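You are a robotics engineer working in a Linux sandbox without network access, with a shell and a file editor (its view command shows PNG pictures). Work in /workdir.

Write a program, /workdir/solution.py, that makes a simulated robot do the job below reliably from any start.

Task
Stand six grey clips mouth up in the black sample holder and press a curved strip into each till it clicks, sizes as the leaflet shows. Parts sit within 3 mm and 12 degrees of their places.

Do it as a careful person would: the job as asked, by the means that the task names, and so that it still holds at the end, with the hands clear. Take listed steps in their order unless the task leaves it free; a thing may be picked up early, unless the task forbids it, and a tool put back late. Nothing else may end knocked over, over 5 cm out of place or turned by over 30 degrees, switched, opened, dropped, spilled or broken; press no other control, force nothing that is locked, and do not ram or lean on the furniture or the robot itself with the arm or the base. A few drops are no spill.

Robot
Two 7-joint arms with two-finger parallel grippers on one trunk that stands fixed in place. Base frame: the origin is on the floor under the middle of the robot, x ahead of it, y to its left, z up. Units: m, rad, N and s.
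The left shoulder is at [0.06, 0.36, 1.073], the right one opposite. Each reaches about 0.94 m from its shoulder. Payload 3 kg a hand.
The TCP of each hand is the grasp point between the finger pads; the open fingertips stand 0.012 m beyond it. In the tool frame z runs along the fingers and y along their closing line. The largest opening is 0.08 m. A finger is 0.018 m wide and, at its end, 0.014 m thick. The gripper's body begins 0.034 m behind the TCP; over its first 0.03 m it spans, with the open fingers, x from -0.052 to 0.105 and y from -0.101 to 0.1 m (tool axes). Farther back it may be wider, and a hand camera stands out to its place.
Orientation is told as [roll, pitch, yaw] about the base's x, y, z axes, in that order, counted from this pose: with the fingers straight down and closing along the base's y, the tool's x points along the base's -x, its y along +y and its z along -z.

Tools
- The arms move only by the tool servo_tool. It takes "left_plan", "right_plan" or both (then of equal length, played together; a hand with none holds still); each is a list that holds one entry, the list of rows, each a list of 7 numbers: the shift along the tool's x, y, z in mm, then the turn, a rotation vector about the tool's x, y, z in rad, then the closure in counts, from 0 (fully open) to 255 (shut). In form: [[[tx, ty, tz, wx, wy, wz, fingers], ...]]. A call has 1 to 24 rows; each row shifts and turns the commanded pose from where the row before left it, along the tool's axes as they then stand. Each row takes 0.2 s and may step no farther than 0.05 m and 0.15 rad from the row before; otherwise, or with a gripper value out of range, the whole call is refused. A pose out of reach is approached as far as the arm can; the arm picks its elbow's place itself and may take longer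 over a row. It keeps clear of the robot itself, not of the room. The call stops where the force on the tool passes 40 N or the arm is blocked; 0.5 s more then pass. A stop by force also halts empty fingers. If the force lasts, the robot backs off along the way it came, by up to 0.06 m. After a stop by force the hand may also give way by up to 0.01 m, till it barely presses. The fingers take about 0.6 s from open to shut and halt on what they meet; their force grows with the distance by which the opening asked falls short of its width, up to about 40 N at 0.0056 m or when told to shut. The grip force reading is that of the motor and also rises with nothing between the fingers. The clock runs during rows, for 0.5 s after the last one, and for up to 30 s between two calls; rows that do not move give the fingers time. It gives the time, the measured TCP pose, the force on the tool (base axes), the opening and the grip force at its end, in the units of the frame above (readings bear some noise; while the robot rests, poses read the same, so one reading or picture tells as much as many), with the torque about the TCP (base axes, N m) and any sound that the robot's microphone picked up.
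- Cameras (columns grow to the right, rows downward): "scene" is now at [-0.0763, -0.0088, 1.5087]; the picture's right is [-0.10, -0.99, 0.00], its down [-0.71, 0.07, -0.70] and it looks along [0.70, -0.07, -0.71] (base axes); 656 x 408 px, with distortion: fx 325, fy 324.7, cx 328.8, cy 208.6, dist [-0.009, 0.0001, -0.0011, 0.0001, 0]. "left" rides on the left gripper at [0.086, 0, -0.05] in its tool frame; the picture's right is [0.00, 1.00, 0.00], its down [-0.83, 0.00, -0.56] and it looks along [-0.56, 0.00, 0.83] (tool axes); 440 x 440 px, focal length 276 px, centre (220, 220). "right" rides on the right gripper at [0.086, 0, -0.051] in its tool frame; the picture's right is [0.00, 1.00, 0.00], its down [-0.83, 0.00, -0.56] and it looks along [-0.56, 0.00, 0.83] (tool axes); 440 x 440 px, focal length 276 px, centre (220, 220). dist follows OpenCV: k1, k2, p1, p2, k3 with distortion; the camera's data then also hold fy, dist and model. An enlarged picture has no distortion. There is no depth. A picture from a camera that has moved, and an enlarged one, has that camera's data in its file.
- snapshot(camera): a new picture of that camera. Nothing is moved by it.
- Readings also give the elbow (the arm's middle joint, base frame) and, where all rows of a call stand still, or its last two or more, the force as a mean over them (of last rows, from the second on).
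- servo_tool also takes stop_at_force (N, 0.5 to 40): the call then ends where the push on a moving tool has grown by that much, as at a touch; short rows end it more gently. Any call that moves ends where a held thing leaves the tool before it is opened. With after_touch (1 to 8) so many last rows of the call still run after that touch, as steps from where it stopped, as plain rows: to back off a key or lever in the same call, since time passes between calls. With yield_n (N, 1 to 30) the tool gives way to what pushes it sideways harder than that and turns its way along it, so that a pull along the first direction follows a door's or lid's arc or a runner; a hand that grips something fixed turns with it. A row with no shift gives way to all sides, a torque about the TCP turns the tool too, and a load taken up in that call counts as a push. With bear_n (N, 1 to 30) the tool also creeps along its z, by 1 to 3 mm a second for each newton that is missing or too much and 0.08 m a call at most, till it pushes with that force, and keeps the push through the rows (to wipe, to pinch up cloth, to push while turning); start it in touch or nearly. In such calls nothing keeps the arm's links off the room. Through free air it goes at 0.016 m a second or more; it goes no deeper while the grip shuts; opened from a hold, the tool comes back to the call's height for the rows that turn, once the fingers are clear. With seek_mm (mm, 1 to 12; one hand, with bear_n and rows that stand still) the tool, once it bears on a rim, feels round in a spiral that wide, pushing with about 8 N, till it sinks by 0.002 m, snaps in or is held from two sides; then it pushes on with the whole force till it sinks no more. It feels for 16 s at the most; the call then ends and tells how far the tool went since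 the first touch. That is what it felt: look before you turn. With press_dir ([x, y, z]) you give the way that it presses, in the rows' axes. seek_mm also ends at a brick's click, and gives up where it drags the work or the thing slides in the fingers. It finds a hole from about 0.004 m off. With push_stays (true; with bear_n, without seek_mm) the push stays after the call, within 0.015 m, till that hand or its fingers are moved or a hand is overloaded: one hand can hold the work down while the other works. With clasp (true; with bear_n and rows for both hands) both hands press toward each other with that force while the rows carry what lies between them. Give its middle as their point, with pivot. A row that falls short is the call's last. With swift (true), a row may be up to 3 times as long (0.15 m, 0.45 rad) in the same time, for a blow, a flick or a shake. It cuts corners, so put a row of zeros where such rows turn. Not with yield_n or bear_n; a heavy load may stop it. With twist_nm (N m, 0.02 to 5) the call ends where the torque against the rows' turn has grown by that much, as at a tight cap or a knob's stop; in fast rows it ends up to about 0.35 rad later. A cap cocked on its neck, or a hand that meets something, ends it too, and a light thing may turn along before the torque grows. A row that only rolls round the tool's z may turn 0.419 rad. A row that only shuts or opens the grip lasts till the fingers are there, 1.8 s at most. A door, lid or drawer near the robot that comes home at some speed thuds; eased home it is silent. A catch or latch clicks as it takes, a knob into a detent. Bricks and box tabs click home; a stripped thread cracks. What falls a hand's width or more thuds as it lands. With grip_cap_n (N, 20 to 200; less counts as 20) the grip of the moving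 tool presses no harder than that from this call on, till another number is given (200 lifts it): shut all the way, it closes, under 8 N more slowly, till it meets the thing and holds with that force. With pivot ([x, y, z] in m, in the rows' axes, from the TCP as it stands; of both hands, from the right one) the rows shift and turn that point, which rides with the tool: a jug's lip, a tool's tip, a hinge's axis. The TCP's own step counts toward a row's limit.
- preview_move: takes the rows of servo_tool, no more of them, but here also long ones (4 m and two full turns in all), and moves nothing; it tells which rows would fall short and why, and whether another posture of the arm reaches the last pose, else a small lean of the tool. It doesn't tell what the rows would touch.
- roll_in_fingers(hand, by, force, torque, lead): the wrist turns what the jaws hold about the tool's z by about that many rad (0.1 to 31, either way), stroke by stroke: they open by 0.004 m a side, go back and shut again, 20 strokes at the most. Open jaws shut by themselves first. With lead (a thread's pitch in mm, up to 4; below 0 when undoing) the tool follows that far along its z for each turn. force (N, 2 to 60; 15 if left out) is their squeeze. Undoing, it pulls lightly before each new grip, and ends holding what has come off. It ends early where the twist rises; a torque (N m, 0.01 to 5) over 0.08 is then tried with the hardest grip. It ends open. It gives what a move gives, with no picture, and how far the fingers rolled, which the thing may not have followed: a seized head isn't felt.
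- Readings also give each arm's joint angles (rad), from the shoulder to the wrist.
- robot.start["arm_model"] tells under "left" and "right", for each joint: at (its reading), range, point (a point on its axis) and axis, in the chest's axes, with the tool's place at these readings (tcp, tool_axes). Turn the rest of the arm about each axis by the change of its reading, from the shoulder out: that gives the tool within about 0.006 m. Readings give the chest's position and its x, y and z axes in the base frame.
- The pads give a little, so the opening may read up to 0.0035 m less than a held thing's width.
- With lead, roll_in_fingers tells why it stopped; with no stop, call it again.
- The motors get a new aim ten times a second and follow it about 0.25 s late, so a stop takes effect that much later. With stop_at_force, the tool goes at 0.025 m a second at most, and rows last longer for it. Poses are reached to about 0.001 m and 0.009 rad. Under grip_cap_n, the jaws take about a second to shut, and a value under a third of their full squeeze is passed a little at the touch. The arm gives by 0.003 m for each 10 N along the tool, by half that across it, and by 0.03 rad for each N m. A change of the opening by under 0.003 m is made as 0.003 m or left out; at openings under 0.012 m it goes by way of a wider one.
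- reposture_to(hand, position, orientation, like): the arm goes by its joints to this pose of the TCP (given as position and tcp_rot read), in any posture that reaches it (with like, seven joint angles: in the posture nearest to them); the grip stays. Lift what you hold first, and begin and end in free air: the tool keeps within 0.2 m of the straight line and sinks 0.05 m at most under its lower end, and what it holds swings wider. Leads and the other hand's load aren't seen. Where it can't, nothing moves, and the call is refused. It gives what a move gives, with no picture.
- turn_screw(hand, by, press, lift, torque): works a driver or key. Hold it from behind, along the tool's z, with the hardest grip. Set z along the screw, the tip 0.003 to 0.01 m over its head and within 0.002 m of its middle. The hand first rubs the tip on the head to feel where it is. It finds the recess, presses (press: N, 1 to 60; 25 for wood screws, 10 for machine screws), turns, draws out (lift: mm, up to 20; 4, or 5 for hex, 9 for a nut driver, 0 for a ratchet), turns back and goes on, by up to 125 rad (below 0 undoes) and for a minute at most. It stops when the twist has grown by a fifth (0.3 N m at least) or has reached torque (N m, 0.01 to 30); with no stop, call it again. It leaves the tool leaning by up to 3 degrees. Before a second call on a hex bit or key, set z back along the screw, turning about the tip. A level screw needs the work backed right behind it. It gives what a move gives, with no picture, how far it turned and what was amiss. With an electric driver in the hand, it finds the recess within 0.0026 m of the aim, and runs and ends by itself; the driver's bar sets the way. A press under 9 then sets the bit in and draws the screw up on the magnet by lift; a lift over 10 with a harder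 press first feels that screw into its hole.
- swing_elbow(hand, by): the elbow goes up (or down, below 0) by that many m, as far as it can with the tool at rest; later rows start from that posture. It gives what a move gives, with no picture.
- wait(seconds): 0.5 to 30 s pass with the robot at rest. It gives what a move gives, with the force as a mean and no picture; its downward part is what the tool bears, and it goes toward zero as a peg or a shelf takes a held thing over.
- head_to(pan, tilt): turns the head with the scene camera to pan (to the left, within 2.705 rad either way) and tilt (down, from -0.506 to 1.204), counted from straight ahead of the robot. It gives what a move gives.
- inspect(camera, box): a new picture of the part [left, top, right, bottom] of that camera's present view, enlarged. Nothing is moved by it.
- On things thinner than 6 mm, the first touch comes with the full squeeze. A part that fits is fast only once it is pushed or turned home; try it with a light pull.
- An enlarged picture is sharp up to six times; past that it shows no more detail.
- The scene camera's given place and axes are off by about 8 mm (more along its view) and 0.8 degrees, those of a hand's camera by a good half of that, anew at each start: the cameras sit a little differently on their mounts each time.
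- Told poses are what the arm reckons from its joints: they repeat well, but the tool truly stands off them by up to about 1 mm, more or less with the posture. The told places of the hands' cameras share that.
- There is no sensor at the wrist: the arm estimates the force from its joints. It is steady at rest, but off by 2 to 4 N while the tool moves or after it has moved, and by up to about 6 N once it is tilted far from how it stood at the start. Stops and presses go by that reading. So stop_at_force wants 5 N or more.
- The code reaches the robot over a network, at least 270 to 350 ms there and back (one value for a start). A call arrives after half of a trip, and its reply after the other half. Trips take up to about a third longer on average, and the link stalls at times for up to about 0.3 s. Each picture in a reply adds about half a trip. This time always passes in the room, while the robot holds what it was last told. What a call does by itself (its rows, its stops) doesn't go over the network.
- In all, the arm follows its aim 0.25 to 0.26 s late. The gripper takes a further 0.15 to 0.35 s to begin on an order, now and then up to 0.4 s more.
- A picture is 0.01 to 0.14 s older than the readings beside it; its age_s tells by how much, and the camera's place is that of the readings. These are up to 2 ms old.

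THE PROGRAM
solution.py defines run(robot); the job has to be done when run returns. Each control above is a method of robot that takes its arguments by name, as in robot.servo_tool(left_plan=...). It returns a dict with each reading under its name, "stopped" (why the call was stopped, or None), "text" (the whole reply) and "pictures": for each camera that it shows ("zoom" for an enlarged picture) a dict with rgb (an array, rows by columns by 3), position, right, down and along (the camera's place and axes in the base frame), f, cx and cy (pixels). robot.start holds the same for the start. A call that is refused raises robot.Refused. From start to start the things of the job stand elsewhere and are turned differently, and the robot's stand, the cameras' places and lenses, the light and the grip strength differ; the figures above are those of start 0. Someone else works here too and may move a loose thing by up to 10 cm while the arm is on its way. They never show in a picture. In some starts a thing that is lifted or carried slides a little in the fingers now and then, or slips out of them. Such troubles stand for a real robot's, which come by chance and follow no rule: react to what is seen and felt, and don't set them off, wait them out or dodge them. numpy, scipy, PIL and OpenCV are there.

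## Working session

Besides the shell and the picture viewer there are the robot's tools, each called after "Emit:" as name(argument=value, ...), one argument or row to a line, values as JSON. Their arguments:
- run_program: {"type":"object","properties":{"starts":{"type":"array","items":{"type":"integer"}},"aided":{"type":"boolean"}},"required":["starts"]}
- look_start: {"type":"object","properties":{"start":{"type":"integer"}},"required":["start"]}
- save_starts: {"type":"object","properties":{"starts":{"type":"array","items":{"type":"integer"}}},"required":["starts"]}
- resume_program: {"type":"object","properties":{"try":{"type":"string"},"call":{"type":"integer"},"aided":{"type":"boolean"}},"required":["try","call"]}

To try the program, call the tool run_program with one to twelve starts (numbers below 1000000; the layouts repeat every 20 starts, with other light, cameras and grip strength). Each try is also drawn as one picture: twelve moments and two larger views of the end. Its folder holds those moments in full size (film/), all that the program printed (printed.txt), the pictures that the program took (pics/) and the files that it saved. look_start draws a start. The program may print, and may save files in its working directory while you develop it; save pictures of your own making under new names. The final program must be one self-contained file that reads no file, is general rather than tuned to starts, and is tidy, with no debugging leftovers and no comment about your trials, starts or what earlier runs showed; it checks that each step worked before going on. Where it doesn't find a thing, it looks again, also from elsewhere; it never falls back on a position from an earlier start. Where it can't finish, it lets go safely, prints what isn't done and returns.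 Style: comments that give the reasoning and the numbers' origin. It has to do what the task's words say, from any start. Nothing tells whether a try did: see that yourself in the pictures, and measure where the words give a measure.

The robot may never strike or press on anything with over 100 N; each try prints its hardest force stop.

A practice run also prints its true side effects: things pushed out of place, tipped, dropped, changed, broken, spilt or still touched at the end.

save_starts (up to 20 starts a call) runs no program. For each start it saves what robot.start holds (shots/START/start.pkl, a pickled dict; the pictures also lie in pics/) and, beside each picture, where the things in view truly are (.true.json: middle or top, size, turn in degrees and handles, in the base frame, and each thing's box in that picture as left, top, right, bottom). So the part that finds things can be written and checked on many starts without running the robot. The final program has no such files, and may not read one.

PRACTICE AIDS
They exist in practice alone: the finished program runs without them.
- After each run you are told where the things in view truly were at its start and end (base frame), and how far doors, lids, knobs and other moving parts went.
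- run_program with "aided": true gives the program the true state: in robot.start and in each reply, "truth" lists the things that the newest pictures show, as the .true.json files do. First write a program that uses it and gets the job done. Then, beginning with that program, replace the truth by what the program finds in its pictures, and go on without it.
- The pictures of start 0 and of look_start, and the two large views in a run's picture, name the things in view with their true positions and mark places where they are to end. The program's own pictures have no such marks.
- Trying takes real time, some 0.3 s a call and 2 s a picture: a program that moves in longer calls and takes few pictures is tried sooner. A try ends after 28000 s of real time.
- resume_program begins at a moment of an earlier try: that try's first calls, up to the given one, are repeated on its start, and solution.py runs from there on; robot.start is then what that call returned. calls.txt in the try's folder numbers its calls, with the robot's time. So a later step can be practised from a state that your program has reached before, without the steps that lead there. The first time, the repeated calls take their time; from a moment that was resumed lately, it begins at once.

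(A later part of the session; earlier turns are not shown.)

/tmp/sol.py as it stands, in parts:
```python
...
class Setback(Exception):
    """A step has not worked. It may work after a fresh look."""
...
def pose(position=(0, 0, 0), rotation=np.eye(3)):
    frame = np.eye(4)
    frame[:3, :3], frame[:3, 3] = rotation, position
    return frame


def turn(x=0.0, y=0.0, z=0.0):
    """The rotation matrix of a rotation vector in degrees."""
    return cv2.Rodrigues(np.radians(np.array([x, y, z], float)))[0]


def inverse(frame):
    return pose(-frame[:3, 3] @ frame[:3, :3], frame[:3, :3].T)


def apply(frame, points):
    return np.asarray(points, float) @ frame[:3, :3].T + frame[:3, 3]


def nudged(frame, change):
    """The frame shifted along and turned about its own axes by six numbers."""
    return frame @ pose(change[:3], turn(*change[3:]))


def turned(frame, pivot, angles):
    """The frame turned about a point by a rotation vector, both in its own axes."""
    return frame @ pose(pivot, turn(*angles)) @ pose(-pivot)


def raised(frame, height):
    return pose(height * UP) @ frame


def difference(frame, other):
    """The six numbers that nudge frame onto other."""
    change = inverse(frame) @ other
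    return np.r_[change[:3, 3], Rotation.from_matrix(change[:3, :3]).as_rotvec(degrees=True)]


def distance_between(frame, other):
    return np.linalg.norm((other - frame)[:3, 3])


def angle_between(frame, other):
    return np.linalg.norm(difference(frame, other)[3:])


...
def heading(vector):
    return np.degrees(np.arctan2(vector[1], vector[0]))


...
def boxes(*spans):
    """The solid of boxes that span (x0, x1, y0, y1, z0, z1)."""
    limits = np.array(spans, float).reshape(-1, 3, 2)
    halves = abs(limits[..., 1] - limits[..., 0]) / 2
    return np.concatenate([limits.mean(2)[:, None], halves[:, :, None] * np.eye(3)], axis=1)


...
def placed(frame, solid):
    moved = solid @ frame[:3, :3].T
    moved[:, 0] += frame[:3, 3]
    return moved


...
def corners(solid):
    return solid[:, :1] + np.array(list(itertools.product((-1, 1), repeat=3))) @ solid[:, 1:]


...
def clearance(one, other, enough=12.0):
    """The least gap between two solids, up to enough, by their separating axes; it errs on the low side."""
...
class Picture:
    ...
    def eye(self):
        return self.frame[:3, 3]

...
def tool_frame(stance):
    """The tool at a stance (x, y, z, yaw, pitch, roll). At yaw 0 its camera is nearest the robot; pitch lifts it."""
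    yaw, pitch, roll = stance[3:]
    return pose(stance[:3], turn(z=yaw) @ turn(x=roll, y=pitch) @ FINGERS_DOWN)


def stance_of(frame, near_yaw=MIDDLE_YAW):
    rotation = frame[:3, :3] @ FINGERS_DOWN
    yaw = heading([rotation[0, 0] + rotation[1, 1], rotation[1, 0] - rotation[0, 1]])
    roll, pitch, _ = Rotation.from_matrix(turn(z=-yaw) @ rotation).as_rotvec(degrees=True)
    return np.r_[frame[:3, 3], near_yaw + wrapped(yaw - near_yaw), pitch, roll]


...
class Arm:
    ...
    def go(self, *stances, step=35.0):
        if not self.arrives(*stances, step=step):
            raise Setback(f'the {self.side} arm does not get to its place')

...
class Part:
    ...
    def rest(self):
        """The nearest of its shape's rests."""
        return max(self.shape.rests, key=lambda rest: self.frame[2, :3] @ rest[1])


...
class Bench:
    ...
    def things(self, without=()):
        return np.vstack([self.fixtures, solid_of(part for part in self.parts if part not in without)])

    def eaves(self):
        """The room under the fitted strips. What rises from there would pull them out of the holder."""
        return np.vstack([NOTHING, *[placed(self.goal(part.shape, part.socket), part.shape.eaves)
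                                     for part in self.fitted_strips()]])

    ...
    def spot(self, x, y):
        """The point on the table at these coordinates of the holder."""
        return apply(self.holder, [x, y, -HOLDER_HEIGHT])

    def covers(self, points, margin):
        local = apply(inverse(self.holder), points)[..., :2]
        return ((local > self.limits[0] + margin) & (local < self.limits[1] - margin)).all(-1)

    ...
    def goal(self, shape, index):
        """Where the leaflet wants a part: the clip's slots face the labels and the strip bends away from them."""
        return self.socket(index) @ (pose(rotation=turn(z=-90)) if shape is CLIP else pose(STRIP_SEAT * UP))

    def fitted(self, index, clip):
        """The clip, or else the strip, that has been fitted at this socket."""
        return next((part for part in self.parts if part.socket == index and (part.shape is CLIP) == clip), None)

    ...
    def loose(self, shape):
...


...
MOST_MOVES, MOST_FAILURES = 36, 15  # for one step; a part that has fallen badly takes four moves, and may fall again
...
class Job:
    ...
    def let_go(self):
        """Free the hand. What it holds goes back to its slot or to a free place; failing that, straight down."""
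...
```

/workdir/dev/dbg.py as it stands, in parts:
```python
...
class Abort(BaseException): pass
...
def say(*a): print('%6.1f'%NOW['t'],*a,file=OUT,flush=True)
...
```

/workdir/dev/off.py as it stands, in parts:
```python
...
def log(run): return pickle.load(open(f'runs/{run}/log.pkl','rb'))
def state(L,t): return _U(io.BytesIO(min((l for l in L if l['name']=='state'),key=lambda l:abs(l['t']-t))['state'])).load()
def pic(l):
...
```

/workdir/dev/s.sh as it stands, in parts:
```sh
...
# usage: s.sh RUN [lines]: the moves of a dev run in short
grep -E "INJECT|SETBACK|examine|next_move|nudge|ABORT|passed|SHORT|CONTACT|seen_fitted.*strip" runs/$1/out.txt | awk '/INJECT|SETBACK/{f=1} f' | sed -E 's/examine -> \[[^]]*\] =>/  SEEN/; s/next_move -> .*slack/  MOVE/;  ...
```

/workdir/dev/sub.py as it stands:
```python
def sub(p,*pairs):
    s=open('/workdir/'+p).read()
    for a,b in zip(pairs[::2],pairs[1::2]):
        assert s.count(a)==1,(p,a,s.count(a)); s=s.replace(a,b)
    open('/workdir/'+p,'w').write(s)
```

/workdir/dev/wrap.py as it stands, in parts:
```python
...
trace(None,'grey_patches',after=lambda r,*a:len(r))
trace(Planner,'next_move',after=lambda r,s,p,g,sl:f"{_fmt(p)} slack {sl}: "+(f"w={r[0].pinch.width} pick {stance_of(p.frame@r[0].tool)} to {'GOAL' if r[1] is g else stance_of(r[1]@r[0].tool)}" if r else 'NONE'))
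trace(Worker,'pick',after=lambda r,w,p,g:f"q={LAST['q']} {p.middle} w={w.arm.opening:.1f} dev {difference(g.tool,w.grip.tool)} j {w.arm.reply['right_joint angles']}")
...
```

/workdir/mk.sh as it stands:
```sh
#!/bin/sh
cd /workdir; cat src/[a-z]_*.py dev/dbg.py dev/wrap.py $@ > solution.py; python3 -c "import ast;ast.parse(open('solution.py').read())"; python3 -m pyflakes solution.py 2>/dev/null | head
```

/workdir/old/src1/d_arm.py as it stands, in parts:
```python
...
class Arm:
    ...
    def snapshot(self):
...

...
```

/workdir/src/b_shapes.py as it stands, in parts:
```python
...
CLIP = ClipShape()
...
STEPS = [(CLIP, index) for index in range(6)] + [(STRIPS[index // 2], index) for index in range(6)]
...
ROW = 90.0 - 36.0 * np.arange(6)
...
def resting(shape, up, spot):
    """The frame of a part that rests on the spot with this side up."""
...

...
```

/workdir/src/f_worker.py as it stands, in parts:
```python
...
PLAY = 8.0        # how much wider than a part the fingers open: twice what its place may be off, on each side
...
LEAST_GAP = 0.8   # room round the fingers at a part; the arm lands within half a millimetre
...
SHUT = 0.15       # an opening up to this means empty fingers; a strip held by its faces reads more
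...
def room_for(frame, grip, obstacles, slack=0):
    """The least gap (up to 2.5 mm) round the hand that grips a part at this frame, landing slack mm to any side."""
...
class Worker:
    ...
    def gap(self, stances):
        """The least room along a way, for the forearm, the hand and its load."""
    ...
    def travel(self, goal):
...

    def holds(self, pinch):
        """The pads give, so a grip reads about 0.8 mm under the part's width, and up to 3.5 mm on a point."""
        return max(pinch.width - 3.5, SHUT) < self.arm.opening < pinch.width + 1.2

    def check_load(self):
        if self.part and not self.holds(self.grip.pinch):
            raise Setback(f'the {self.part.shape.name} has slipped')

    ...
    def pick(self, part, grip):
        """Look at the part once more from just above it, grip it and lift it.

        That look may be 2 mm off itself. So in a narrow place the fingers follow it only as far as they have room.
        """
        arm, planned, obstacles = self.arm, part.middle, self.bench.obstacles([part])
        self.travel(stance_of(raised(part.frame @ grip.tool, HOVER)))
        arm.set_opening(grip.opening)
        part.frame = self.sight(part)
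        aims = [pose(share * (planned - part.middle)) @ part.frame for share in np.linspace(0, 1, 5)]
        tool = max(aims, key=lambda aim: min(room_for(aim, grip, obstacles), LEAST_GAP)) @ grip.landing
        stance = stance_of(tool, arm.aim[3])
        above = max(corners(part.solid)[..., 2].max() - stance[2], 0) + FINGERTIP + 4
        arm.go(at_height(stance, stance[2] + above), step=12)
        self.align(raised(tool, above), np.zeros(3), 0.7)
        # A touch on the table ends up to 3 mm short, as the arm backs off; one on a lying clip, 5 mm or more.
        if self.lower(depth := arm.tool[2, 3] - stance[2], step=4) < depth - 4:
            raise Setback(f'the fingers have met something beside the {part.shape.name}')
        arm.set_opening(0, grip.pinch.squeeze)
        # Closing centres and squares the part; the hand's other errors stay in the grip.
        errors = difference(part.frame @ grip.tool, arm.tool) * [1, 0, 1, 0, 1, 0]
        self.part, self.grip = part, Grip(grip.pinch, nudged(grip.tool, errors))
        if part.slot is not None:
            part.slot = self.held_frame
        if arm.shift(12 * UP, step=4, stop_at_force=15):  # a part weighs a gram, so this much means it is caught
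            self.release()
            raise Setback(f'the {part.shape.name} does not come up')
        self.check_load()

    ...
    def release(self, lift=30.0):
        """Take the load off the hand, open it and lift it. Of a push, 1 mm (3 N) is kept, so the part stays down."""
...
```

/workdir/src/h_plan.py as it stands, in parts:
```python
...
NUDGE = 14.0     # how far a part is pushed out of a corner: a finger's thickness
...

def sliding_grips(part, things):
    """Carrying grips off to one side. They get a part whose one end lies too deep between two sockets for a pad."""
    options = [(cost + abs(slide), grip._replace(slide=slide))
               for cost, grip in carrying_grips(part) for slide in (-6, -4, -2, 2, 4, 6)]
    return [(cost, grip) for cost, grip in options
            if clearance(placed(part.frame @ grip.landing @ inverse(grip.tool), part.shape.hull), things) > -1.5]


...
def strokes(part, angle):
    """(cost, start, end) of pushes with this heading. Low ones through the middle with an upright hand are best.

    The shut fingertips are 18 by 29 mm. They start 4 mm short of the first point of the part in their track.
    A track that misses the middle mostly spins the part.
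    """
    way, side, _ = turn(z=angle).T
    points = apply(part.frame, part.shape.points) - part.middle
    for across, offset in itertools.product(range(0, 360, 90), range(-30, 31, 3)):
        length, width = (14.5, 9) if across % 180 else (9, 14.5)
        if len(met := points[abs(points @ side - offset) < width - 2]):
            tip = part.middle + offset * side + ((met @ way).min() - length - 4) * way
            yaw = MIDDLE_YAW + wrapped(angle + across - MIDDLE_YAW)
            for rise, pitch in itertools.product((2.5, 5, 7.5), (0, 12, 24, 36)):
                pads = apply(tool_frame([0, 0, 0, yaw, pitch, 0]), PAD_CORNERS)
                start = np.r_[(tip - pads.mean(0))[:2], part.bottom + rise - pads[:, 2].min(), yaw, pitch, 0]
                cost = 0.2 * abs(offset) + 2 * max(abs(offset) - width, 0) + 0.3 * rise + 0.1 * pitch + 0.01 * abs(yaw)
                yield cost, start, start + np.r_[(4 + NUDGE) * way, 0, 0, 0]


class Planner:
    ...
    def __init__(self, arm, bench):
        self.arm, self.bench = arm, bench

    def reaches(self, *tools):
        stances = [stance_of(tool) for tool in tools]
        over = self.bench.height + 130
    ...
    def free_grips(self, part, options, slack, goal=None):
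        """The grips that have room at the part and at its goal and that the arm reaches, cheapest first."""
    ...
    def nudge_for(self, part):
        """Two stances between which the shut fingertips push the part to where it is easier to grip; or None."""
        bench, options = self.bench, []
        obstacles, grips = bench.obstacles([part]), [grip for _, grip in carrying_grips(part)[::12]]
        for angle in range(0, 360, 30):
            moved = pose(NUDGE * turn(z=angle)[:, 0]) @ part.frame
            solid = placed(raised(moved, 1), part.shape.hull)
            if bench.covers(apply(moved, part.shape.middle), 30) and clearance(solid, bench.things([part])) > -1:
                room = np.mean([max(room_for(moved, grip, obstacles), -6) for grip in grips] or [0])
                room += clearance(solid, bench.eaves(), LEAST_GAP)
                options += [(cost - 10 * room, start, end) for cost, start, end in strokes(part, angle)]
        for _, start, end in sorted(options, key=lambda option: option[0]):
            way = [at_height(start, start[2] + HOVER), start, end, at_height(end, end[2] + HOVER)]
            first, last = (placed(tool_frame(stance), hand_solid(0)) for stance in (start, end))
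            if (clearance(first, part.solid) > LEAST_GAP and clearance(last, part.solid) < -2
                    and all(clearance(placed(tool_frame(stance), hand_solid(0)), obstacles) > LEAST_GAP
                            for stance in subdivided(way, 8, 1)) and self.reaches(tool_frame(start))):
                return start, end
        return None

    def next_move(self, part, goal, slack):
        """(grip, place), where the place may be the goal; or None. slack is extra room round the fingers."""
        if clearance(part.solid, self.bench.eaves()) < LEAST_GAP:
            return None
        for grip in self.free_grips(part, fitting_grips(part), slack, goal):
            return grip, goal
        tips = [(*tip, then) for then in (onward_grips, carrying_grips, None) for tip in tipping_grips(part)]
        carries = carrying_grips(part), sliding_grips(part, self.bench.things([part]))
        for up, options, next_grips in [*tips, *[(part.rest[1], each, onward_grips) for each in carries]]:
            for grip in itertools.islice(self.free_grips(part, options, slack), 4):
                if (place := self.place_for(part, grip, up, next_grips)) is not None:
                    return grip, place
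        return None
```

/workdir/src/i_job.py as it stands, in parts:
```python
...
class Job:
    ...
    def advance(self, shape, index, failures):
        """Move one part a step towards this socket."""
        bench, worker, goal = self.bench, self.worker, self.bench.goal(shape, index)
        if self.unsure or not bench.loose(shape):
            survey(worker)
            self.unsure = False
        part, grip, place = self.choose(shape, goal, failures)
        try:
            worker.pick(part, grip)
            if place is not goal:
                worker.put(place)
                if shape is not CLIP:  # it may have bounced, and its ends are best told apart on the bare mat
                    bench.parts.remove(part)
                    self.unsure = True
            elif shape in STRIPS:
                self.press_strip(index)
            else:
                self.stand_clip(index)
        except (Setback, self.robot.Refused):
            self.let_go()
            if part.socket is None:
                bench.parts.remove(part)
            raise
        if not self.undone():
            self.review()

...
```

```bash
cd /workdir; python3 - <<'E'
import cv2,numpy as np
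ims=[cv2.resize(cv2.imread(f'runs/072_start133/pics/{n}_zoom.png'),(700,700)) for n in (448,451)]
cv2.imwrite('pics/m.png',np.clip(np.hstack(ims)*1.3,0,255).astype(np.uint8))
E
```

```text
(no output)
```

View /workdir/pics/m.png

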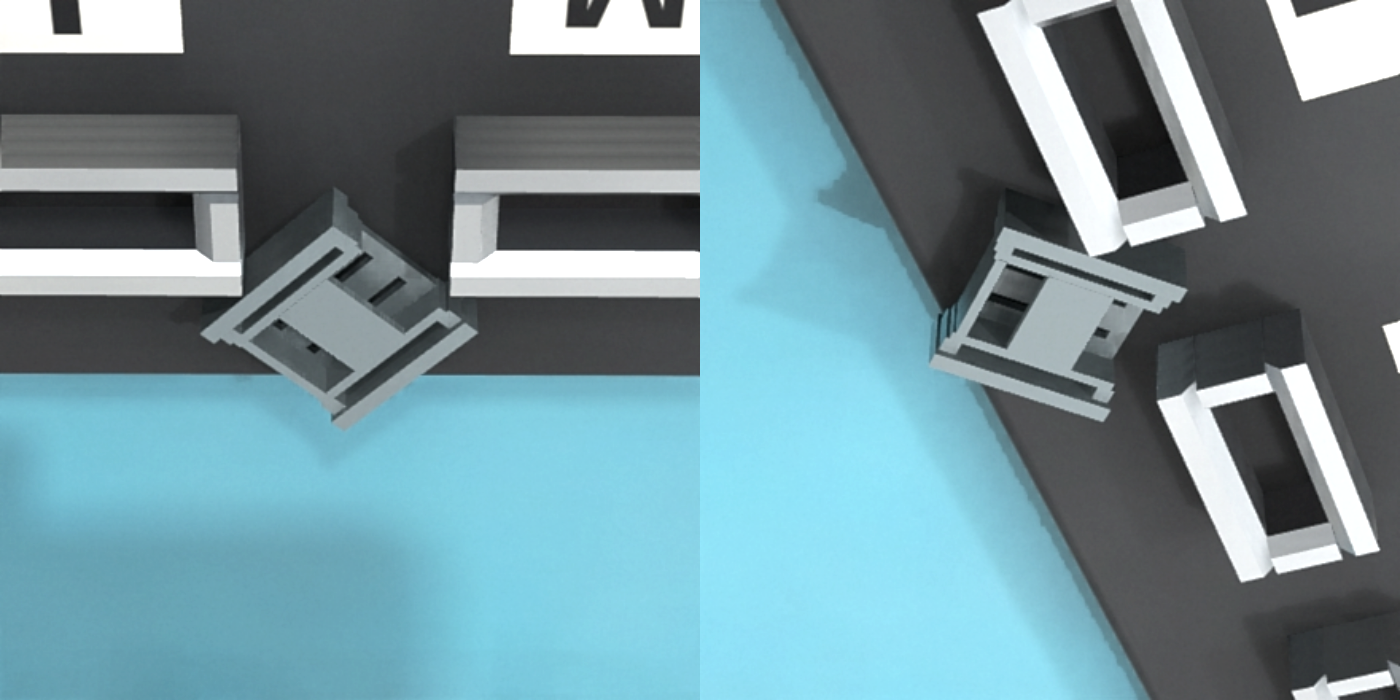

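```bash
cd /workdir; cat dev/mc2.py; grep -n "slide\|\.holds(\|Grip(" src/*.py dev/wrap.py dev/dbg.py dev/x_*.py | cut -c1-170; nproc
```

```text
# planner Monte Carlo: a clip fallen on the holder while k others are fitted
exec(open('dev/off.py').read())
import sys
L=log('059_start125'); T=[l['t'] for l in L if l['name']=='state'][:6]
rng=np.random.default_rng(int(sys.argv[2])); N=int(sys.argv[1]); tot=collections.Counter(); t0=time.time()
for n in range(N):
    k=rng.integers(1,6); J=state(L,T[k]); B=J.bench; J.arm.reaches=lambda s:True
    part=B.loose(CLIP)[0]
    while True:
        up=CLIP.rests[rng.choice([3,4,3,4,3,4,1,2,5])][1]; between=n%2
        x,y=rng.uniform(-22,17),rng.uniform(-112,112); yaw=rng.uniform(0,360)
        if between: x,y,yaw=rng.uniform(-13,13),rng.choice(ROW[1:]+18)+rng.uniform(-.4,.4),90*rng.integers(4)+rng.normal(0,2)
        part.frame=pose(B.spot(x,y)+[0,0,8.01],turn(z=yaw))@resting(CLIP,up,np.zeros(3))
        if clearance(part.solid,B.things([part]))>0: break
    part.frame=pose(np.r_[rng.normal(0,0.5,2),0])@part.frame
    m=J.planner.next_move(part,B.goal(CLIP,k),0)
    r=('slide' if m[0].slide else 'move') if m else 'nudge' if J.planner.nudge_for(part) else 'NONE'
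    tot[between,r]+=1
    if r!='move': print(r,k,'%.1f %.1f'%(x,y),up,round(yaw),m and m[0].slide,flush=True)
print(dict(tot),'%.1fs each'%((time.time()-t0)/N))
src/b_shapes.py:130:        self.doubles = [turned(turned(pose(), midway, half * bulge), centre, (0, slide, 0))
src/b_shapes.py:131:                        for half in (0, 180) for slide in range(-24, 25, 12)]
src/f_worker.py:14:class Grip(collections.namedtuple('Grip', 'pinch tool slide', defaults=[0])):
src/f_worker.py:15:    """How the hand holds a part: the pinch, the tool's frame in the part's frame, and how far closing slides it."""
src/f_worker.py:20:        return self.tool @ pose([0, self.slide, 0])
src/f_worker.py:24:        return self.pinch.width + PLAY + 2 * abs(self.slide)
src/f_worker.py:59:        self.part.frame, self.grip = frame, Grip(self.grip.pinch, inverse(frame) @ self.arm.tool)
src/f_worker.py:127:        if self.part and not self.holds(self.grip.pinch):
src/f_worker.py:179:        self.part, self.grip = part, Grip(grip.pinch, nudged(grip.tool, errors))
src/h_plan.py:34:    return [(costs[index] + 6 * pinch.depth, Grip(pinch, pose(origins[index], rotation)))
src/h_plan.py:64:    options = [(cost + abs(slide), grip._replace(slide=slide))
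src/h_plan.py:65:               for cost, grip in carrying_grips(part) for slide in (-6, -4, -2, 2, 4, 6)]
src/h_plan.py:137:        grips = [Grip(grip.pinch, pose(fall * up) @ grip.tool)]
src/h_plan.py:140:            grips += [Grip(each.pinch, topple @ each.tool) for _, each in best]
src/i_job.py:144:        corner dips in and slides up to its guide, and then the other drops in. The clip's slotted face is 4 mm
dev/wrap.py:50:    if self.part and not self.holds(self.grip.pinch): say('opening',self.arm.opening,'for',self.grip.pinch.width)
2
```

```bash
cd /workdir/dev; cat > /tmp/e.py <<'E'
from sub import sub
sub('src/f_worker.py',
'''class Grip(collections.namedtuple('Grip', 'pinch tool slide', defaults=[0])):
    """How the hand holds a part: the pinch, the tool's frame in the part's frame, and how far closing slides it."""
''','''class Grip(collections.namedtuple('Grip', 'pinch tool offset spare', defaults=[pose(), 0])):
    """How the hand holds a part: the pinch, and the tool's frame in the part's frame.

    The fingers may land at an offset from there, opened by some spare mm more. Closing then moves the part.
    """
''',
'''        return self.tool @ pose([0, self.slide, 0])
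''','''        return self.offset @ self.tool
''',
'''        return self.pinch.width + PLAY + 2 * abs(self.slide)
''','''        return self.pinch.width + PLAY + self.spare

    def closed_at(self, tool):
        return self._replace(tool=tool, offset=pose())
''',
'''frame, Grip(self.grip.pinch, inverse(frame) @ self.arm.tool)''','''frame, self.grip.closed_at(inverse(frame) @ self.arm.tool)''',
'''    def holds(self, pinch):
        """The pads give, so a grip reads about 0.8 mm under the part's width, and up to 3.5 mm on a point."""
        return max(pinch.width - 3.5, SHUT) < self.arm.opening < pinch.width + 1.2

    def check_load(self):
        if self.part and not self.holds(self.grip.pinch):
''','''    def holds(self, grip):
        """The pads give, so a grip reads about 0.8 mm under the part's width, and up to 3.5 mm on a point."""
        return max(grip.pinch.width - 3.5, SHUT) < self.arm.opening < grip.pinch.width + grip.spare + 1.2

    def check_load(self):
        if self.part and not self.holds(self.grip):
''',
'''        errors = difference(part.frame @ grip.tool, arm.tool) * [1, 0, 1, 0, 1, 0]
        self.part, self.grip = part, Grip(grip.pinch, nudged(grip.tool, errors))
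''','''        errors = difference(part.frame @ grip.landing, arm.tool) * [1, 0, 1, 0, 1, 0]
        self.part, self.grip = part, grip.closed_at(nudged(grip.tool, errors))
''')
sub('src/h_plan.py',
'''def sliding_grips(part, things):
    """Carrying grips off to one side. They get a part whose one end lies too deep between two sockets for a pad."""
    options = [(cost + abs(slide), grip._replace(slide=slide))
               for cost, grip in carrying_grips(part) for slide in (-6, -4, -2, 2, 4, 6)]
    return [(cost, grip) for cost, grip in options
            if clearance(placed(part.frame @ grip.landing @ inverse(grip.tool), part.shape.hull), things) > -1.5]
''','''def offset_grips(part, things):
    """Carrying grips off to one side, or askew to a clip. They get a part whose end or corner is between two sockets.

    Closing slides the part to the middle, for which it needs room. A clip is squared, or else held by two corners.
    """
    shape, options = part.shape, []
    for cost, grip in carrying_grips(part):
        for slide in (-6, -4, -2, 2, 4, 6):
            offset = pose(slide * grip.pinch.line)
            if clearance(placed(part.frame @ offset, shape.hull), things) > -1.5:
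                options.append((cost + abs(slide), grip._replace(offset=offset, spare=2 * abs(slide))))
        for skew in (-45, -30, -15, 15, 30, 45) if shape is CLIP else ():
            offset = turned(pose(), shape.middle, skew * part.rest[1])
            spare = abs(offset[:3, :3] @ grip.pinch.line) @ shape.size - grip.pinch.width
            options.append((cost + 0.3 * abs(skew), grip._replace(offset=offset, spare=spare)))
    return options
''',
'''        self.arm, self.bench = arm, bench

    def reaches(self, *tools):''','''        self.arm, self.bench = arm, bench
        self.pushes = []  # (heading, where the part was) of the nudges so far

    def reaches(self, *tools):''',
'''        grips = [Grip(grip.pinch, pose(fall * up) @ grip.tool)]
''','''        grips = [grip.closed_at(pose(fall * up) @ grip.tool)]
''',
'''[Grip(each.pinch, topple @ each.tool) for _, each in best]''','''[each.closed_at(topple @ each.tool) for _, each in best]''',
'''        """Two stances between which the shut fingertips push the part to where it is easier to grip; or None."""
        bench, options = self.bench, []
        obstacles, grips = bench.obstacles([part]), [grip for _, grip in carrying_grips(part)[::12]]
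        for angle in range(0, 360, 30):
            moved = pose(NUDGE * turn(z=angle)[:, 0]) @ part.frame
            solid = placed(raised(moved, 1), part.shape.hull)
            if bench.covers(apply(moved, part.shape.middle), 30) and clearance(solid, bench.things([part])) > -1:
                room = np.mean([max(room_for(moved, grip, obstacles), -6) for grip in grips] or [0])
                room += clearance(solid, bench.eaves(), LEAST_GAP)
                options += [(cost - 10 * room, start, end) for cost, start, end in strokes(part, angle)]
        for _, start, end in sorted(options, key=lambda option: option[0]):
''','''        """Two stances between which the shut fingertips push the part to where it is easier to grip; or None.

        Pushes that are blocked come last: they can still turn the part or wedge it out. One that did nothing
        is not tried again.
        """
        bench, options = self.bench, []
        obstacles, grips = bench.obstacles([part]), [grip for _, grip in carrying_grips(part)[::12]]
        futile = [angle for angle, middle in self.pushes if np.linalg.norm(part.middle - middle) < 2]
        for angle in range(0, 360, 30):
            moved = pose(NUDGE * turn(z=angle)[:, 0]) @ part.frame
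            solid = placed(raised(moved, 1), part.shape.hull)
            if angle not in futile and bench.covers(apply(moved, part.shape.middle), 30):
                blocked = clearance(solid, bench.things([part])) < -1
                room = np.mean([max(room_for(moved, grip, obstacles), -6) for grip in grips] or [0])
                room += clearance(solid, bench.eaves(), LEAST_GAP)
                options += [(blocked, cost - 10 * room, angle, *ends) for cost, *ends in strokes(part, angle)]
        for _, _, angle, start, end in sorted(options, key=lambda option: option[:2]):
''',
''' and self.reaches(tool_frame(start))):
                return start, end
''',''' and self.reaches(tool_frame(start))):
                self.pushes.append((angle, part.middle))
                return start, end
''',
'''sliding_grips(part, self.bench.things([part]))''','''offset_grips(part, self.bench.things([part]))''')
sub('src/i_job.py',
'''                if shape is not CLIP:  # it may have bounced, and its ends are best told apart on the bare mat
''','''                # A strip may have bounced or toppled; a clip that was gripped at an offset may still be askew.
                if shape is not CLIP or grip.spare:
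''')
sub('dev/wrap.py','self.holds(self.grip.pinch)','self.holds(self.grip)',
'''f"w={r[0].pinch.width} pick {stance_of(p.frame@r[0].tool)}''','''f"w={r[0].pinch.width:.1f}+{r[0].spare:.1f} pick {stance_of(p.frame@r[0].landing)}''')
E
PYTHONPATH=. python3 /tmp/e.py; cd ..; cat > dev/mc3.py <<'E'
# planner Monte Carlo: a clip fallen beside the sockets of the holder or a rack while k others are fitted
exec(open('dev/off.py').read())
import sys
L=log('059_start125'); T=[l['t'] for l in L if l['name']=='state'][:6]
rng=np.random.default_rng(int(sys.argv[2])); N=int(sys.argv[1]); tot=collections.Counter(); t0=time.time()
for n in range(N):
    k=rng.integers(1,6); J=state(L,T[k]); B=J.bench; J.arm.reaches=lambda s:True; J.planner.pushes=[]
    part=B.loose(CLIP)[0]
    while True:
        up=CLIP.rests[rng.choice([3,4,3,4,3,4,1,2,5])][1]
        x,y,yaw=rng.uniform(-16,16),rng.choice(ROW[1:]+18)+rng.uniform(-12,12),rng.uniform(0,360)
        part.frame=pose(B.spot(x,y)+[0,0,8.01],turn(z=yaw))@resting(CLIP,up,np.zeros(3))
        if clearance(part.solid,B.things([part]))>0: break
    part.frame=pose(np.r_[rng.normal(0,0.5,2),0])@part.frame
    t=time.time(); m=J.planner.next_move(part,B.goal(CLIP,k),0)
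    if m: r='move' if not m[0].spare else 'slide' if np.allclose(m[0].offset[:3,:3],np.eye(3)) else 'skew'
    else: r='nudge' if J.planner.nudge_for(part) else 'NONE'
    tot[r]+=1
    if r!='move': print(r,k,'%.1f %.1f'%(x,y),up,round(yaw%90),m and round(angle_between(pose(),m[0].offset)),J.planner.pushes and J.planner.pushes[0][0],'%.0fs'%(time.time()-t),flush=True)
print(dict(tot),'%.1fs each'%((time.time()-t0)/N))
E
(timeout 500 python3 dev/mc3.py 30 1 > /tmp/m1.txt 2>&1 &  timeout 500 python3 dev/mc3.py 30 2 > /tmp/m2.txt 2>&1; wait); cat /tmp/m1.txt /tmp/m2.txt
```

```text
skew 4 -11.7 -2.3 [0. 1. 0.] 73 15 [] 1s
skew 3 8.8 0.7 [0. 1. 0.] 40 45 [] 1s
skew 2 10.0 75.9 [1. 0. 0.] 58 30 [] 16s
skew 3 -12.9 35.0 [1. 0. 0.] 51 15 [] 13s
skew 4 -11.6 36.8 [-0. -1. -0.] 67 15 [] 1s
skew 3 15.8 -83.0 [-0. -1. -0.] 28 15 [] 1s
skew 1 11.9 0.1 [-0. -1. -0.] 65 15 [] 2s
skew 3 15.3 66.0 [-0. -1. -0.] 40 30 [] 2s
{'move': 22, 'skew': 8} 3.9s each
skew 3 12.6 2.7 [0. 1. 0.] 29 30 [] 1s
skew 4 -12.8 35.7 [0. 1. 0.] 43 45 [] 2s
skew 1 -13.2 -33.9 [0. 1. 0.] 46 45 [] 1s
skew 2 -11.1 -71.6 [-0. -1. -0.] 64 30 [] 2s
skew 2 -14.2 42.1 [0. 1. 0.] 41 45 [] 1s
skew 5 13.3 -72.4 [0. 1. 0.] 57 30 [] 1s
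skew 4 -11.8 46.0 [-1. -0. -0.] 24 15 [] 11s
skew 5 -14.2 35.3 [0. 1. 0.] 36 30 [] 1s
skew 5 -12.1 -1.2 [-0. -1. -0.] 36 30 [] 2s
skew 3 -9.6 36.4 [-0. -0. -1.] 40 30 [] 14s
{'move': 20, 'skew': 10} 4.3s each
```

```bash
cd /workdir; cat > dev/x_fresh.py <<'E'

# dev only: begin afresh amid a resumed run
_run1=run
def run(robot):
    s=dict(robot.wait(seconds=0.5)); s['pictures']={c:robot.snapshot(camera=c)['pictures'][c] for c in ('left','right')}
    class R:
        start=s
        def __getattr__(self,k): return getattr(robot,k)
    _run1(R())
E
cat > dev/x_wedge.py <<'E'

# dev only: drop a flat clip back among the holder's sockets, again and again
MAX_SETBACKS,MAX_TIME=25,2600
RNG=np.random.default_rng(5); LEFT=[9]
_ch=Job.choose
def ch(self,shape,goal,failures):
    B,w=self.bench,self.worker
    row=placed(B.holder,boxes((-16,16,-120,120,1,40)))
    for p in B.parts:   # clips that stand in sockets count as fitted
        for i in range(6):
            if p.shape is CLIP and p.socket is None and distance_between(p.frame,B.goal(CLIP,i))<4 and p.rest[0]==0: p.socket=i; raise Setback('noted a fitted clip')
    flat=[p for p in B.loose(CLIP) if abs(p.frame[2,1])>0.9 and p.bottom<B.height+2]
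    if flat and LEFT[0]:
        p=flat[0]
        g=next(self.planner.free_grips(p,[o for o in carrying_grips(p) if abs(stance_of(p.frame@o[1].tool)[4])<1],0),None)
        if g is not None:
            while True:
                x,y,yaw=RNG.choice([-1,1])*RNG.uniform(8,13),RNG.choice(ROW[3:]+18)+RNG.uniform(-3,3),RNG.uniform(0,360)
                f=pose(B.spot(x,y)+[0,0,8.01],turn(z=yaw))@resting(CLIP,p.rest[1],np.zeros(3))
                if clearance(placed(f,CLIP.hull),B.things([p]))>0 and 15<heading(f[:3,0])%90<75 and -60<stance_of(f@g.tool)[3]<120 and w.gap([stance_of(raised(f,6.5)@g.tool)])>0.3: break
            LEFT[0]-=1; w.pick(p,g); w.travel(stance_of(raised(f,20)@w.grip.tool)); w.arm.go(stance_of(raised(f,6.5)@w.grip.tool),step=5)
            say('INJECT wedge',x,y,heading(f[:3,0])%90); w.release(); B.parts.remove(p); raise Setback('injected')
    if not LEFT[0] and flat: raise Abort('done')
    return _ch(self,shape,goal,0)
Job.choose=ch
MOST_FAILURES=40; MOST_MOVES=80
E
./mk.sh dev/x_fresh.py dev/x_wedge.py; grep -n "" runs/072_start133/calls.txt | tail -2
```

```text
408:408 578.5 s inspect
409:409 589.9 s servo_tool
```

Emit:
resume_program(
  try="072_start133",
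  call=409,
)

```text
start 133: the program ran to its end; ended at 1155 s after 417 calls; force stops 1, the hardest at 40 N; side effects: none; picture: runs/073_start133/film.png
truly, at the start (base frame, m): upright grey clip middle [0.646, -0.166, 0.747], turned -142.0 degrees; upright grey clip middle [0.612, -0.306, 0.747], turned -36.0 degrees; upright grey clip middle [0.716, 0.033, 0.747], turned -176.0 degrees; upright grey clip middle [0.522, 0.071, 0.747], turned -55.0 degrees; upright grey clip middle [0.683, 0.024, 0.747], turned -163.0 degrees; upright grey clip middle [0.556, -0.068, 0.747], turned -89.0 degrees; short sample strip middle [0.712, -0.154, 0.762], turned -90.0 degrees; short sample strip middle [0.712, -0.046, 0.762], turned -90.0 degrees; medium sample strip middle [0.717, -0.19, 0.765], turned -90.0 degrees; medium sample strip middle [0.717, -0.082, 0.765], turned -90.0 degrees; long sample strip middle [0.725, -0.01, 0.768], turned -90.0 degrees; long sample strip middle [0.725, -0.118, 0.768], turned -90.0 degrees; white sample box lid flap middle [0.495, 0.159, 0.741], turned to 0.0 degrees (shut 90.0, open 0.0); white sample box left lid wing middle [0.61, 0.252, 0.741], turned to 0.0 degrees (shut 90.0, open 0.0); white sample box lid middle [0.495, 0.255, 0.741], turned to 0.0 degrees (shut 90.0, open 0.0); yellow packet middle [0.7, 0.252, 0.75], turned -85.0 degrees
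truly, at the end (base frame, m): upright grey clip middle [0.567, -0.176, 0.742], turned -80.0 degrees; upright grey clip middle [0.61, -0.118, 0.755], turned -89.0 degrees; upright grey clip middle [0.61, -0.082, 0.755], turned -90.0 degrees; upright grey clip middle [0.61, -0.154, 0.755], turned -90.0 degrees; short sample strip middle [0.712, -0.154, 0.762], turned -90.0 degrees; short sample strip middle [0.712, -0.046, 0.762], turned -90.0 degrees; medium sample strip middle [0.717, -0.19, 0.765], turned -90.0 degrees; medium sample strip middle [0.717, -0.082, 0.765], turned -90.0 degrees; long sample strip middle [0.725, -0.01, 0.768], turned -90.0 degrees; long sample strip middle [0.725, -0.118, 0.768], turned -90.0 degrees; leaflet middle [0.846, -0.149, 0.873], turned -90.0 degrees; white sample box right side middle [0.369, 0.462, 0.741], turned to 0.0 degrees (shut 90.0, open 0.0); white sample box right back ear middle [0.37, 0.356, 0.741], turned to 0.0 degrees (shut 90.0, open 0.0); white sample box middle [0.495, 0.462, 0.741], turned -180.0 degrees; white sample box back wall middle [0.495, 0.356, 0.741], turned to -0.0 degrees (shut 90.0, open 0.0); white sample box right front ear middle [0.369, 0.569, 0.741], turned to -0.0 degrees (shut 90.0, open 0.0)
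truly, parts that move: white sample box lid flap turns from 90 (shut) to 0 (open) degrees: 0 at the start, 0 to 0 on the way, 0 at the end; white sample box left lid wing turns from 90 (shut) to 0 (open) degrees: 0 at the start, 0 to 0 on the way, 0 at the end; white sample box lid turns from 90 (shut) to 0 (open) degrees: 0 at the start, 0 to 0 on the way, 0 at the end; white sample box right side turns from 90 (shut) to 0 (open) degrees: 0 at the start, 0 to 0 on the way, 0 at the end; white sample box right back ear turns from 90 (shut) to 0 (open) degrees: 0 at the start, 0 to 0 on the way, 0 at the end; white sample box back wall turns from 90 (shut) to 0 (open) degrees: -0 at the start, -0 to -0 on the way, -0 at the end; white sample box right lid wing turns from 90 (shut) to 0 (open) degrees: 0 at the start, 0 to 0 on the way, 0 at the end; white sample box right front ear turns from 90 (shut) to 0 (open) degrees: -0 at the start, -0 to -0 on the way, -0 at the end
Setback with the clip for place 1: noted a fitted clip
Setback with the clip for place 2: noted a fitted clip
Setback with the clip for place 6: injected
Setback with the clip for place 6: the clip has slipped
Setback with the clip for place 6: injected
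Setback with the clip for place 6: the right arm was stopped: stopped in row 6 (right hand): the held thing left the tool; the commanded pose is now the measured one
Setback with the clip for place 6: the clip has slipped
Setback with the clip for place 6: the clip has slipped
Setback with the clip for place 6: the clip has slipped
Setback with the clip for place 6: the clip has slipped
Setback with the clip for place 6: the clip has slipped
Setback with the clip for place 6: the clip has slipped
```

```bash
cd /workdir; grep -E "INJECT|SETBACK|examine|next_move|nudge|ABORT|pick ->|opening|lower|STOP|END" runs/073_start133/out.txt | awk '/next_move/{f=1} f' | sed -E 's/examine -> \[[^]]*\] =>/  SEEN/; s/next_move -> /MOVE /; s/\([0-9.]*s\)//; s/([0-9]\.[0-9])[0-9]+/\1/g; s/ +/ /g; s/stopped in row//; s/the commanded pose.*//; s/ rival.*//; s/ j \[.*//' | cut -c1-190 | grep -v "STOP.*changed by" | awk '$1>780' | head -90
```

```text
 784.5 lower -> 12.4/20.0 F=[-0.3 0.7 1.7] foot [58.3 53.7 -6.9] 
 792.3 MOVE clip at [665.9 41.5 745.6] up=[0. 0. 1.] yaw=-150 slack 0.0: w=14.4+0.0 pick [665.9 41.5 758.9 -60.0 0. 0. ] to GOAL 
 801.9 lower -> 17.4/16.5 F=[0.2 1.2 1.9] 
 804.5 pick -> q=0.9 [668.9 43.9 745.6] w=13.8 dev [-0.2 0. 1.1 0. -0.0 0. ]
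 812.3 lower -> 12.4/22.0 F=[0.4 1.5 1.1] foot [-16.1 -0.1 -0.1 ] 
 819.7 lower -> 2.3/14.1 F=[1.1 0.9 0.6] foot [-0.0 -0.1 5.7] 
 822.6 STOP right [609.9 -82.5 765.7] [-1.2 1.7 1.4] it sank and bears again, or is held from two sides; the commande
 827.3 MOVE clip at [ 610.7 -307.6 745.6] up=[ 0. -0. 1.] yaw=-37 slack 0.0: w=14.4+0.0 pick [ 610.7 -307.6 758.9 53.3 0. -0. ] to GOAL 
 836.9 lower -> 16.2/16.0 F=[0.6 1.2 3.2] 
 839.6 pick -> q=0.9 [ 610.3 -307.7 745.6] w=13.8 dev [-0.0 0. 0.7 0. -0.0 0. ]
 847.5 lower -> 11.0/22.0 F=[ 0.4 0.2 -0.7] foot [-15.0 0.4 0.1 ] 
 857.3 lower -> 8.1/14.1 F=[0.4 1.2 0.8] foot [-0.2 0.2 0.0] 
 861.2 MOVE clip at [521. 69.3 745.6] up=[0. 0. 1.] yaw=-55 slack 0.0: w=14.4+0.0 pick [521. 69.3 758.9 34.7 -0. -0. ] to GOAL 
 869.4 lower -> 16.1/15.9 F=[0.7 0.8 3.5] 
 872.4 pick -> q=0.8 [520.5 69.6 745.6] w=13.8 dev [-0.4 0. -0.0 0. 0.1 0. ]
 878.5 lower -> 12.3/22.0 F=[0.6 1.9 1.3] foot [-15.4 0.4 0.2 ] 
 886.3 lower -> 2.4/13.3 F=[-0.4 -0.7 -0.5] foot [0.4 0.5 4.9] 
 889.1 STOP right [ 608.1 -153.8 767.1] [-0.4 0.6 0.1] it sank and bears again, or is held from two sides; the commande
 893.5 MOVE clip at [ 557.6 -134.2 740.8] up=[ 0. 1. -0.] yaw=-136 slack 0.0: w=13.9+3.3 pick [ 558.4 -133.7 752.1 209.2 -0. 0. ] to [ 544.7 -259.4 752.1 89.9 0. -0. ] 
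 909.0 lower -> 15.5/15.6 F=[0.6 1.9 2.7] 
 911.9 pick -> q=0.7 [ 561.2 -133.8 740.8] w=13.4 dev [-2.3 0. -0.1 0. -0.1 0. ]
 921.1 lower -> 11.7/20.0 F=[1.6 1.8 0.7] foot [-70.1 -67.1 -5.5] 
 942.4 SEEN clip at [ 543.6 -259.7 740.8] up=[-0. 1. -0.] yaw=89 q=0.9/362
 959.1 lower -> 15.6/15.8 F=[1. 1.8 1. ] 
 962.3 pick -> q=0.8 [ 547.6 -261.0 740.8] w=13.4 dev [-0.2 0. -0.3 0. -0.1 0. ]
 968.4 INJECT wedge -12.3 -73.6 52.3
 972.7 SETBACK injected q 0.8
 986.3 SEEN clip at [ 599.0 -173.3 748.8] up=[0. 1. 0.] yaw=-41 q=0.9/249
 986.3 MOVE clip at [ 599.0 -173.3 748.8] up=[0. 1. 0.] yaw=-41 slack 0.0: w=14.4+5.6 pick [ 590.0 -173.9 760.1 3.9 0. -0. ] to [ 547.9 -228.9 752.1 -30.0 0. -0. ] 
1002.8 lower -> 16.3/16.3 F=[0.1 1.4 1.3] 
1004.1 STOP right [ 585. -170.2 760.6] [-2.7 -0.4 -0.4] the force on the tool passed its limit at 40 N (the readings are
1005.6 opening 2.6 for 14.4
1005.6 SETBACK the clip has slipped q 0.9
1010.6 opening 2.2 for 14.4
1010.6 SETBACK the clip has slipped q 0.9
1013.9 lower -> 12.0/25.9 F=[0.1 1.7 2.7] foot [65.7 -2.8 -5.6] 
1032.7 SEEN clip at [ 668.6 -165.2 740.8] up=[0. 1. 0.] yaw=-73 q=0.9/400
1047.1 lower -> 15.3/15.6 F=[1.7 1. 2.9] 
1050.0 pick -> q=0.9 [ 668.1 -164.3 740.8] w=13.4 dev [ 0.0 0. -0.3 0. -0.3 0. ]
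1055.6 INJECT wedge 10.3 -73.6 50.7
1060.1 SETBACK injected q 0.9
1073.5 SEEN clip at [ 623.3 -178.1 748.8] up=[-0. 1. 0.] yaw=-131 q=0.8/251
1073.5 MOVE clip at [ 623.3 -178.1 748.8] up=[-0. 1. 0.] yaw=-131 slack 0.0: w=14.4+5.0 pick [ 629.2 -179.3 760.1 -11.3 0. 0. ] to [ 561.8 -183.4 752.1 -0.0 0. 0. ] 
1092.8 lower -> 16.6/16.4 F=[0.5 1.2 1.6] 
1095.8 pick -> q=0.9 [ 624.0 -176.3 748.8] w=13.4 dev [-0.0 0. -1.0 0. -0.4 0. ]
1101.9 lower -> 11.2/20.0 F=[ 1. -0.1 1.8] foot [-43.6 8.1 -5.7] 
1121.8 SEEN clip at [ 554.4 -185.1 740.8] up=[0. 1. 0.] yaw=-91 q=0.9/390
1137.9 lower -> 16.0/16.0 F=[1.4 1.7 0.4] 
1140.8 pick -> q=0.9 [ 554.2 -183.9 740.8] w=13.4 dev [-0.0 0. -0.0 0. -0.2 0. ]
1142.9 STOP right [ 575.5 -179.4 790.7] [-1.6 1.8 0.6] the held thing left the tool; 
1142.9 SETBACK the right arm was stopped:  6 (right hand): the held thing left the tool; 
1145.3 opening 0.0 for 14.4
1145.3 SETBACK the clip has slipped q 0.9
1147.2 opening 0.0 for 14.4
1147.2 SETBACK the clip has slipped q 0.9
1149.1 opening 0.0 for 14.4
1149.1 SETBACK the clip has slipped q 0.9
1150.9 opening 0.0 for 14.4
1150.9 SETBACK the clip has slipped q 0.9
1152.7 opening 0.0 for 14.4
1152.7 SETBACK the clip has slipped q 0.9
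1154.6 opening 0.0 for 14.4
1154.6 SETBACK the clip has slipped q 0.9
1154.6 ABORT done
1154.6 END
```

```bash
cd /workdir; grep -E "INJECT|SETBACK|next_move|nudge|ABORT|pick ->|opening|STOP|END" runs/073_start133/out.txt | sed -E 's/next_move -> /MOVE /; s/\([0-9.]*s\)//; s/([0-9]\.[0-9])[0-9]+/\1/g; s/ +/ /g; s/stopped in row//; s/the commanded pose.*//; s/ rival.*//; s/ j \[.*//' | cut -c1-190 | grep -v "STOP.*changed by" | awk '$1<790' | head -30
cd dev; cat > /tmp/e.py <<'E'
from sub import sub
sub('src/h_plan.py',
'''    Closing slides the part to the middle, for which it needs room. A clip is squared, or else held by two corners.
''','''    Closing slides the part to the middle, for which it needs room. A clip is squared, or else held by two corners;
    its middle has to be between the 12 mm wide ends of the pads, or their edges would squeeze it out.
''',
'''        for skew in (-45, -30, -15, 15, 30, 45) if shape is CLIP else ():
''','''        centred = abs(apply(inverse(grip.tool), shape.middle)[0]) < 6.1
        for skew in (-45, -30, -15, 15, 30, 45) if shape is CLIP and centred else ():
''')
sub('dev/x_wedge.py','''            LEFT[0]-=1; w.pick(p,g); w.travel(stance_of(raised(f,20)@w.grip.tool)); w.arm.go(stance_of(raised(f,6.5)@w.grip.tool),step=5)
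''','''            try: w.pick(p,g); w.travel(stance_of(raised(f,20)@w.grip.tool)); w.arm.go(stance_of(raised(f,6.5)@w.grip.tool),step=5)
            except Setback: self.let_go(); B.parts.remove(p); raise
            LEFT[0]-=1
''','''    flat=[p for''','''    for i in range(2,6):
        if shape is CLIP and B.fitted(1,True) and len(B.steps)==12: B.steps=STEPS[:6]
    flat=[p for''', '''    return _ch(self,shape,goal,0)''','''    lying=[p for p in B.loose(CLIP) if p.rest[0]==1]
    if lying:
        keep=B.loose; B.loose=lambda s:lying
        try: return _ch(self,shape,goal,0)
        finally: del B.loose
    return _ch(self,shape,goal,0)''','''    flat=[p for p in B.loose(CLIP) if abs(p.frame[2,1])>0.9 and p.bottom<B.height+2]''','''    flat=[p for p in B.loose(CLIP) if abs(p.frame[2,1])>0.9 and p.bottom<B.height+2 and clearance(p.solid,B.fixtures)>5]''','MAX_TIME=25,2600','MAX_TIME=30,2800','LEFT=[9]','LEFT=[12]')
E
PYTHONPATH=. python3 /tmp/e.py; cd ..; (timeout 500 python3 dev/mc3.py 30 1 > /tmp/m1.txt 2>&1 &  timeout 500 python3 dev/mc3.py 30 2 > /tmp/m2.txt 2>&1; wait); cat /tmp/m1.txt /tmp/m2.txt;  ./mk.sh dev/x_fresh.py dev/x_wedge.py
```

```text
 705.6 SETBACK noted a fitted clip q 0.8/137
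 705.6 SETBACK noted a fitted clip q 0.8/137
 705.6 MOVE clip at [ 619.6 -138.1 748.8] up=[ 0. 1. -0.] yaw=-134 slack 0.0: w=14.4+5.6 pick [ 624.6 -138.1 760.1 0.9 -0. -0. ] to [ 560.8 -133.4 752.1 -0.0 0. 0. ] 
 728.4 pick -> q=0.9 [ 620.4 -135.7 748.8] w=18.2 dev [-0.3 0. -0.4 0. -0.4 0. ]
 755.4 MOVE clip at [714.2 30.6 745.6] up=[0. 0. 1.] yaw=-177 slack 0.0: w=4.4+0.0 pick [712.1 30.4 753.6 3.3 -15. -0. ] to [664.0 40.4 753.6 29.9 -15. 0. ] 
 778.8 pick -> q=0.8 [713.1 32.3 745.6] w=3.8 dev [-0.0 0. -0.0 0. -0.0 0. ]
skew 4 -11.7 -2.3 [0. 1. 0.] 73 15 [] 1s
NONE 3 8.8 0.7 [0. 1. 0.] 40 None [] 7s
skew 2 10.0 75.9 [1. 0. 0.] 58 30 [] 13s
skew 3 -12.9 35.0 [1. 0. 0.] 51 30 [] 10s
NONE 4 -11.6 36.8 [-0. -1. -0.] 67 None [] 4s
skew 3 15.8 -83.0 [-0. -1. -0.] 28 15 [] 1s
skew 1 11.9 0.1 [-0. -1. -0.] 65 30 [] 1s
skew 3 15.3 66.0 [-0. -1. -0.] 40 30 [] 1s
{'move': 22, 'skew': 6, 'NONE': 2} 3.9s each
skew 3 12.6 2.7 [0. 1. 0.] 29 30 [] 1s
skew 4 -12.8 35.7 [0. 1. 0.] 43 45 [] 1s
skew 1 -13.2 -33.9 [0. 1. 0.] 46 45 [] 1s
NONE 2 -11.1 -71.6 [-0. -1. -0.] 64 None [] 4s
skew 2 -14.2 42.1 [0. 1. 0.] 41 45 [] 1s
skew 5 13.3 -72.4 [0. 1. 0.] 57 30 [] 1s
skew 4 -11.8 46.0 [-1. -0. -0.] 24 15 [] 13s
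skew 5 -14.2 35.3 [0. 1. 0.] 36 30 [] 1s
NONE 5 -12.1 -1.2 [-0. -1. -0.] 36 None [] 6s
skew 3 -9.6 36.4 [-0. -0. -1.] 40 30 [] 13s
{'move': 20, 'skew': 8, 'NONE': 2} 4.0s each
```

```bash
cd /workdir/dev; cat > /tmp/e.py <<'E'
from sub import sub
sub('src/h_plan.py','itertools.product((2.5, 5, 7.5), (0, 12, 24, 36))','itertools.product((1.5, 2.5, 5, 7.5), (0, 12, 24, 36))',
'''+ 0.3 * rise + 0.1 * pitch + 0.01 * abs(yaw)''','''+ 0.1 * pitch + 0.01 * abs(yaw)
                cost += 0.3 * abs(rise - 2.5)  # lower than that only for a flat clip: the tips may graze the table''')
E
PYTHONPATH=. python3 /tmp/e.py; cd ..; (timeout 500 python3 dev/mc3.py 30 1 > /tmp/m1.txt 2>&1 &  timeout 500 python3 dev/mc3.py 30 2 > /tmp/m2.txt 2>&1; wait); grep -v skew\  /tmp/m1.txt /tmp/m2.txt;  ./mk.sh dev/x_fresh.py dev/x_wedge.py
```

```text
/tmp/m1.txt:nudge 3 8.8 0.7 [0. 1. 0.] 40 None 240 3s
/tmp/m1.txt:nudge 4 -11.6 36.8 [-0. -1. -0.] 67 None 0 5s
/tmp/m1.txt:{'move': 22, 'skew': 6, 'nudge': 2} 4.5s each
/tmp/m2.txt:nudge 2 -11.1 -71.6 [-0. -1. -0.] 64 None 330 5s
/tmp/m2.txt:nudge 5 -12.1 -1.2 [-0. -1. -0.] 36 None 90 5s
/tmp/m2.txt:{'move': 20, 'skew': 8, 'nudge': 2} 4.3s each
```

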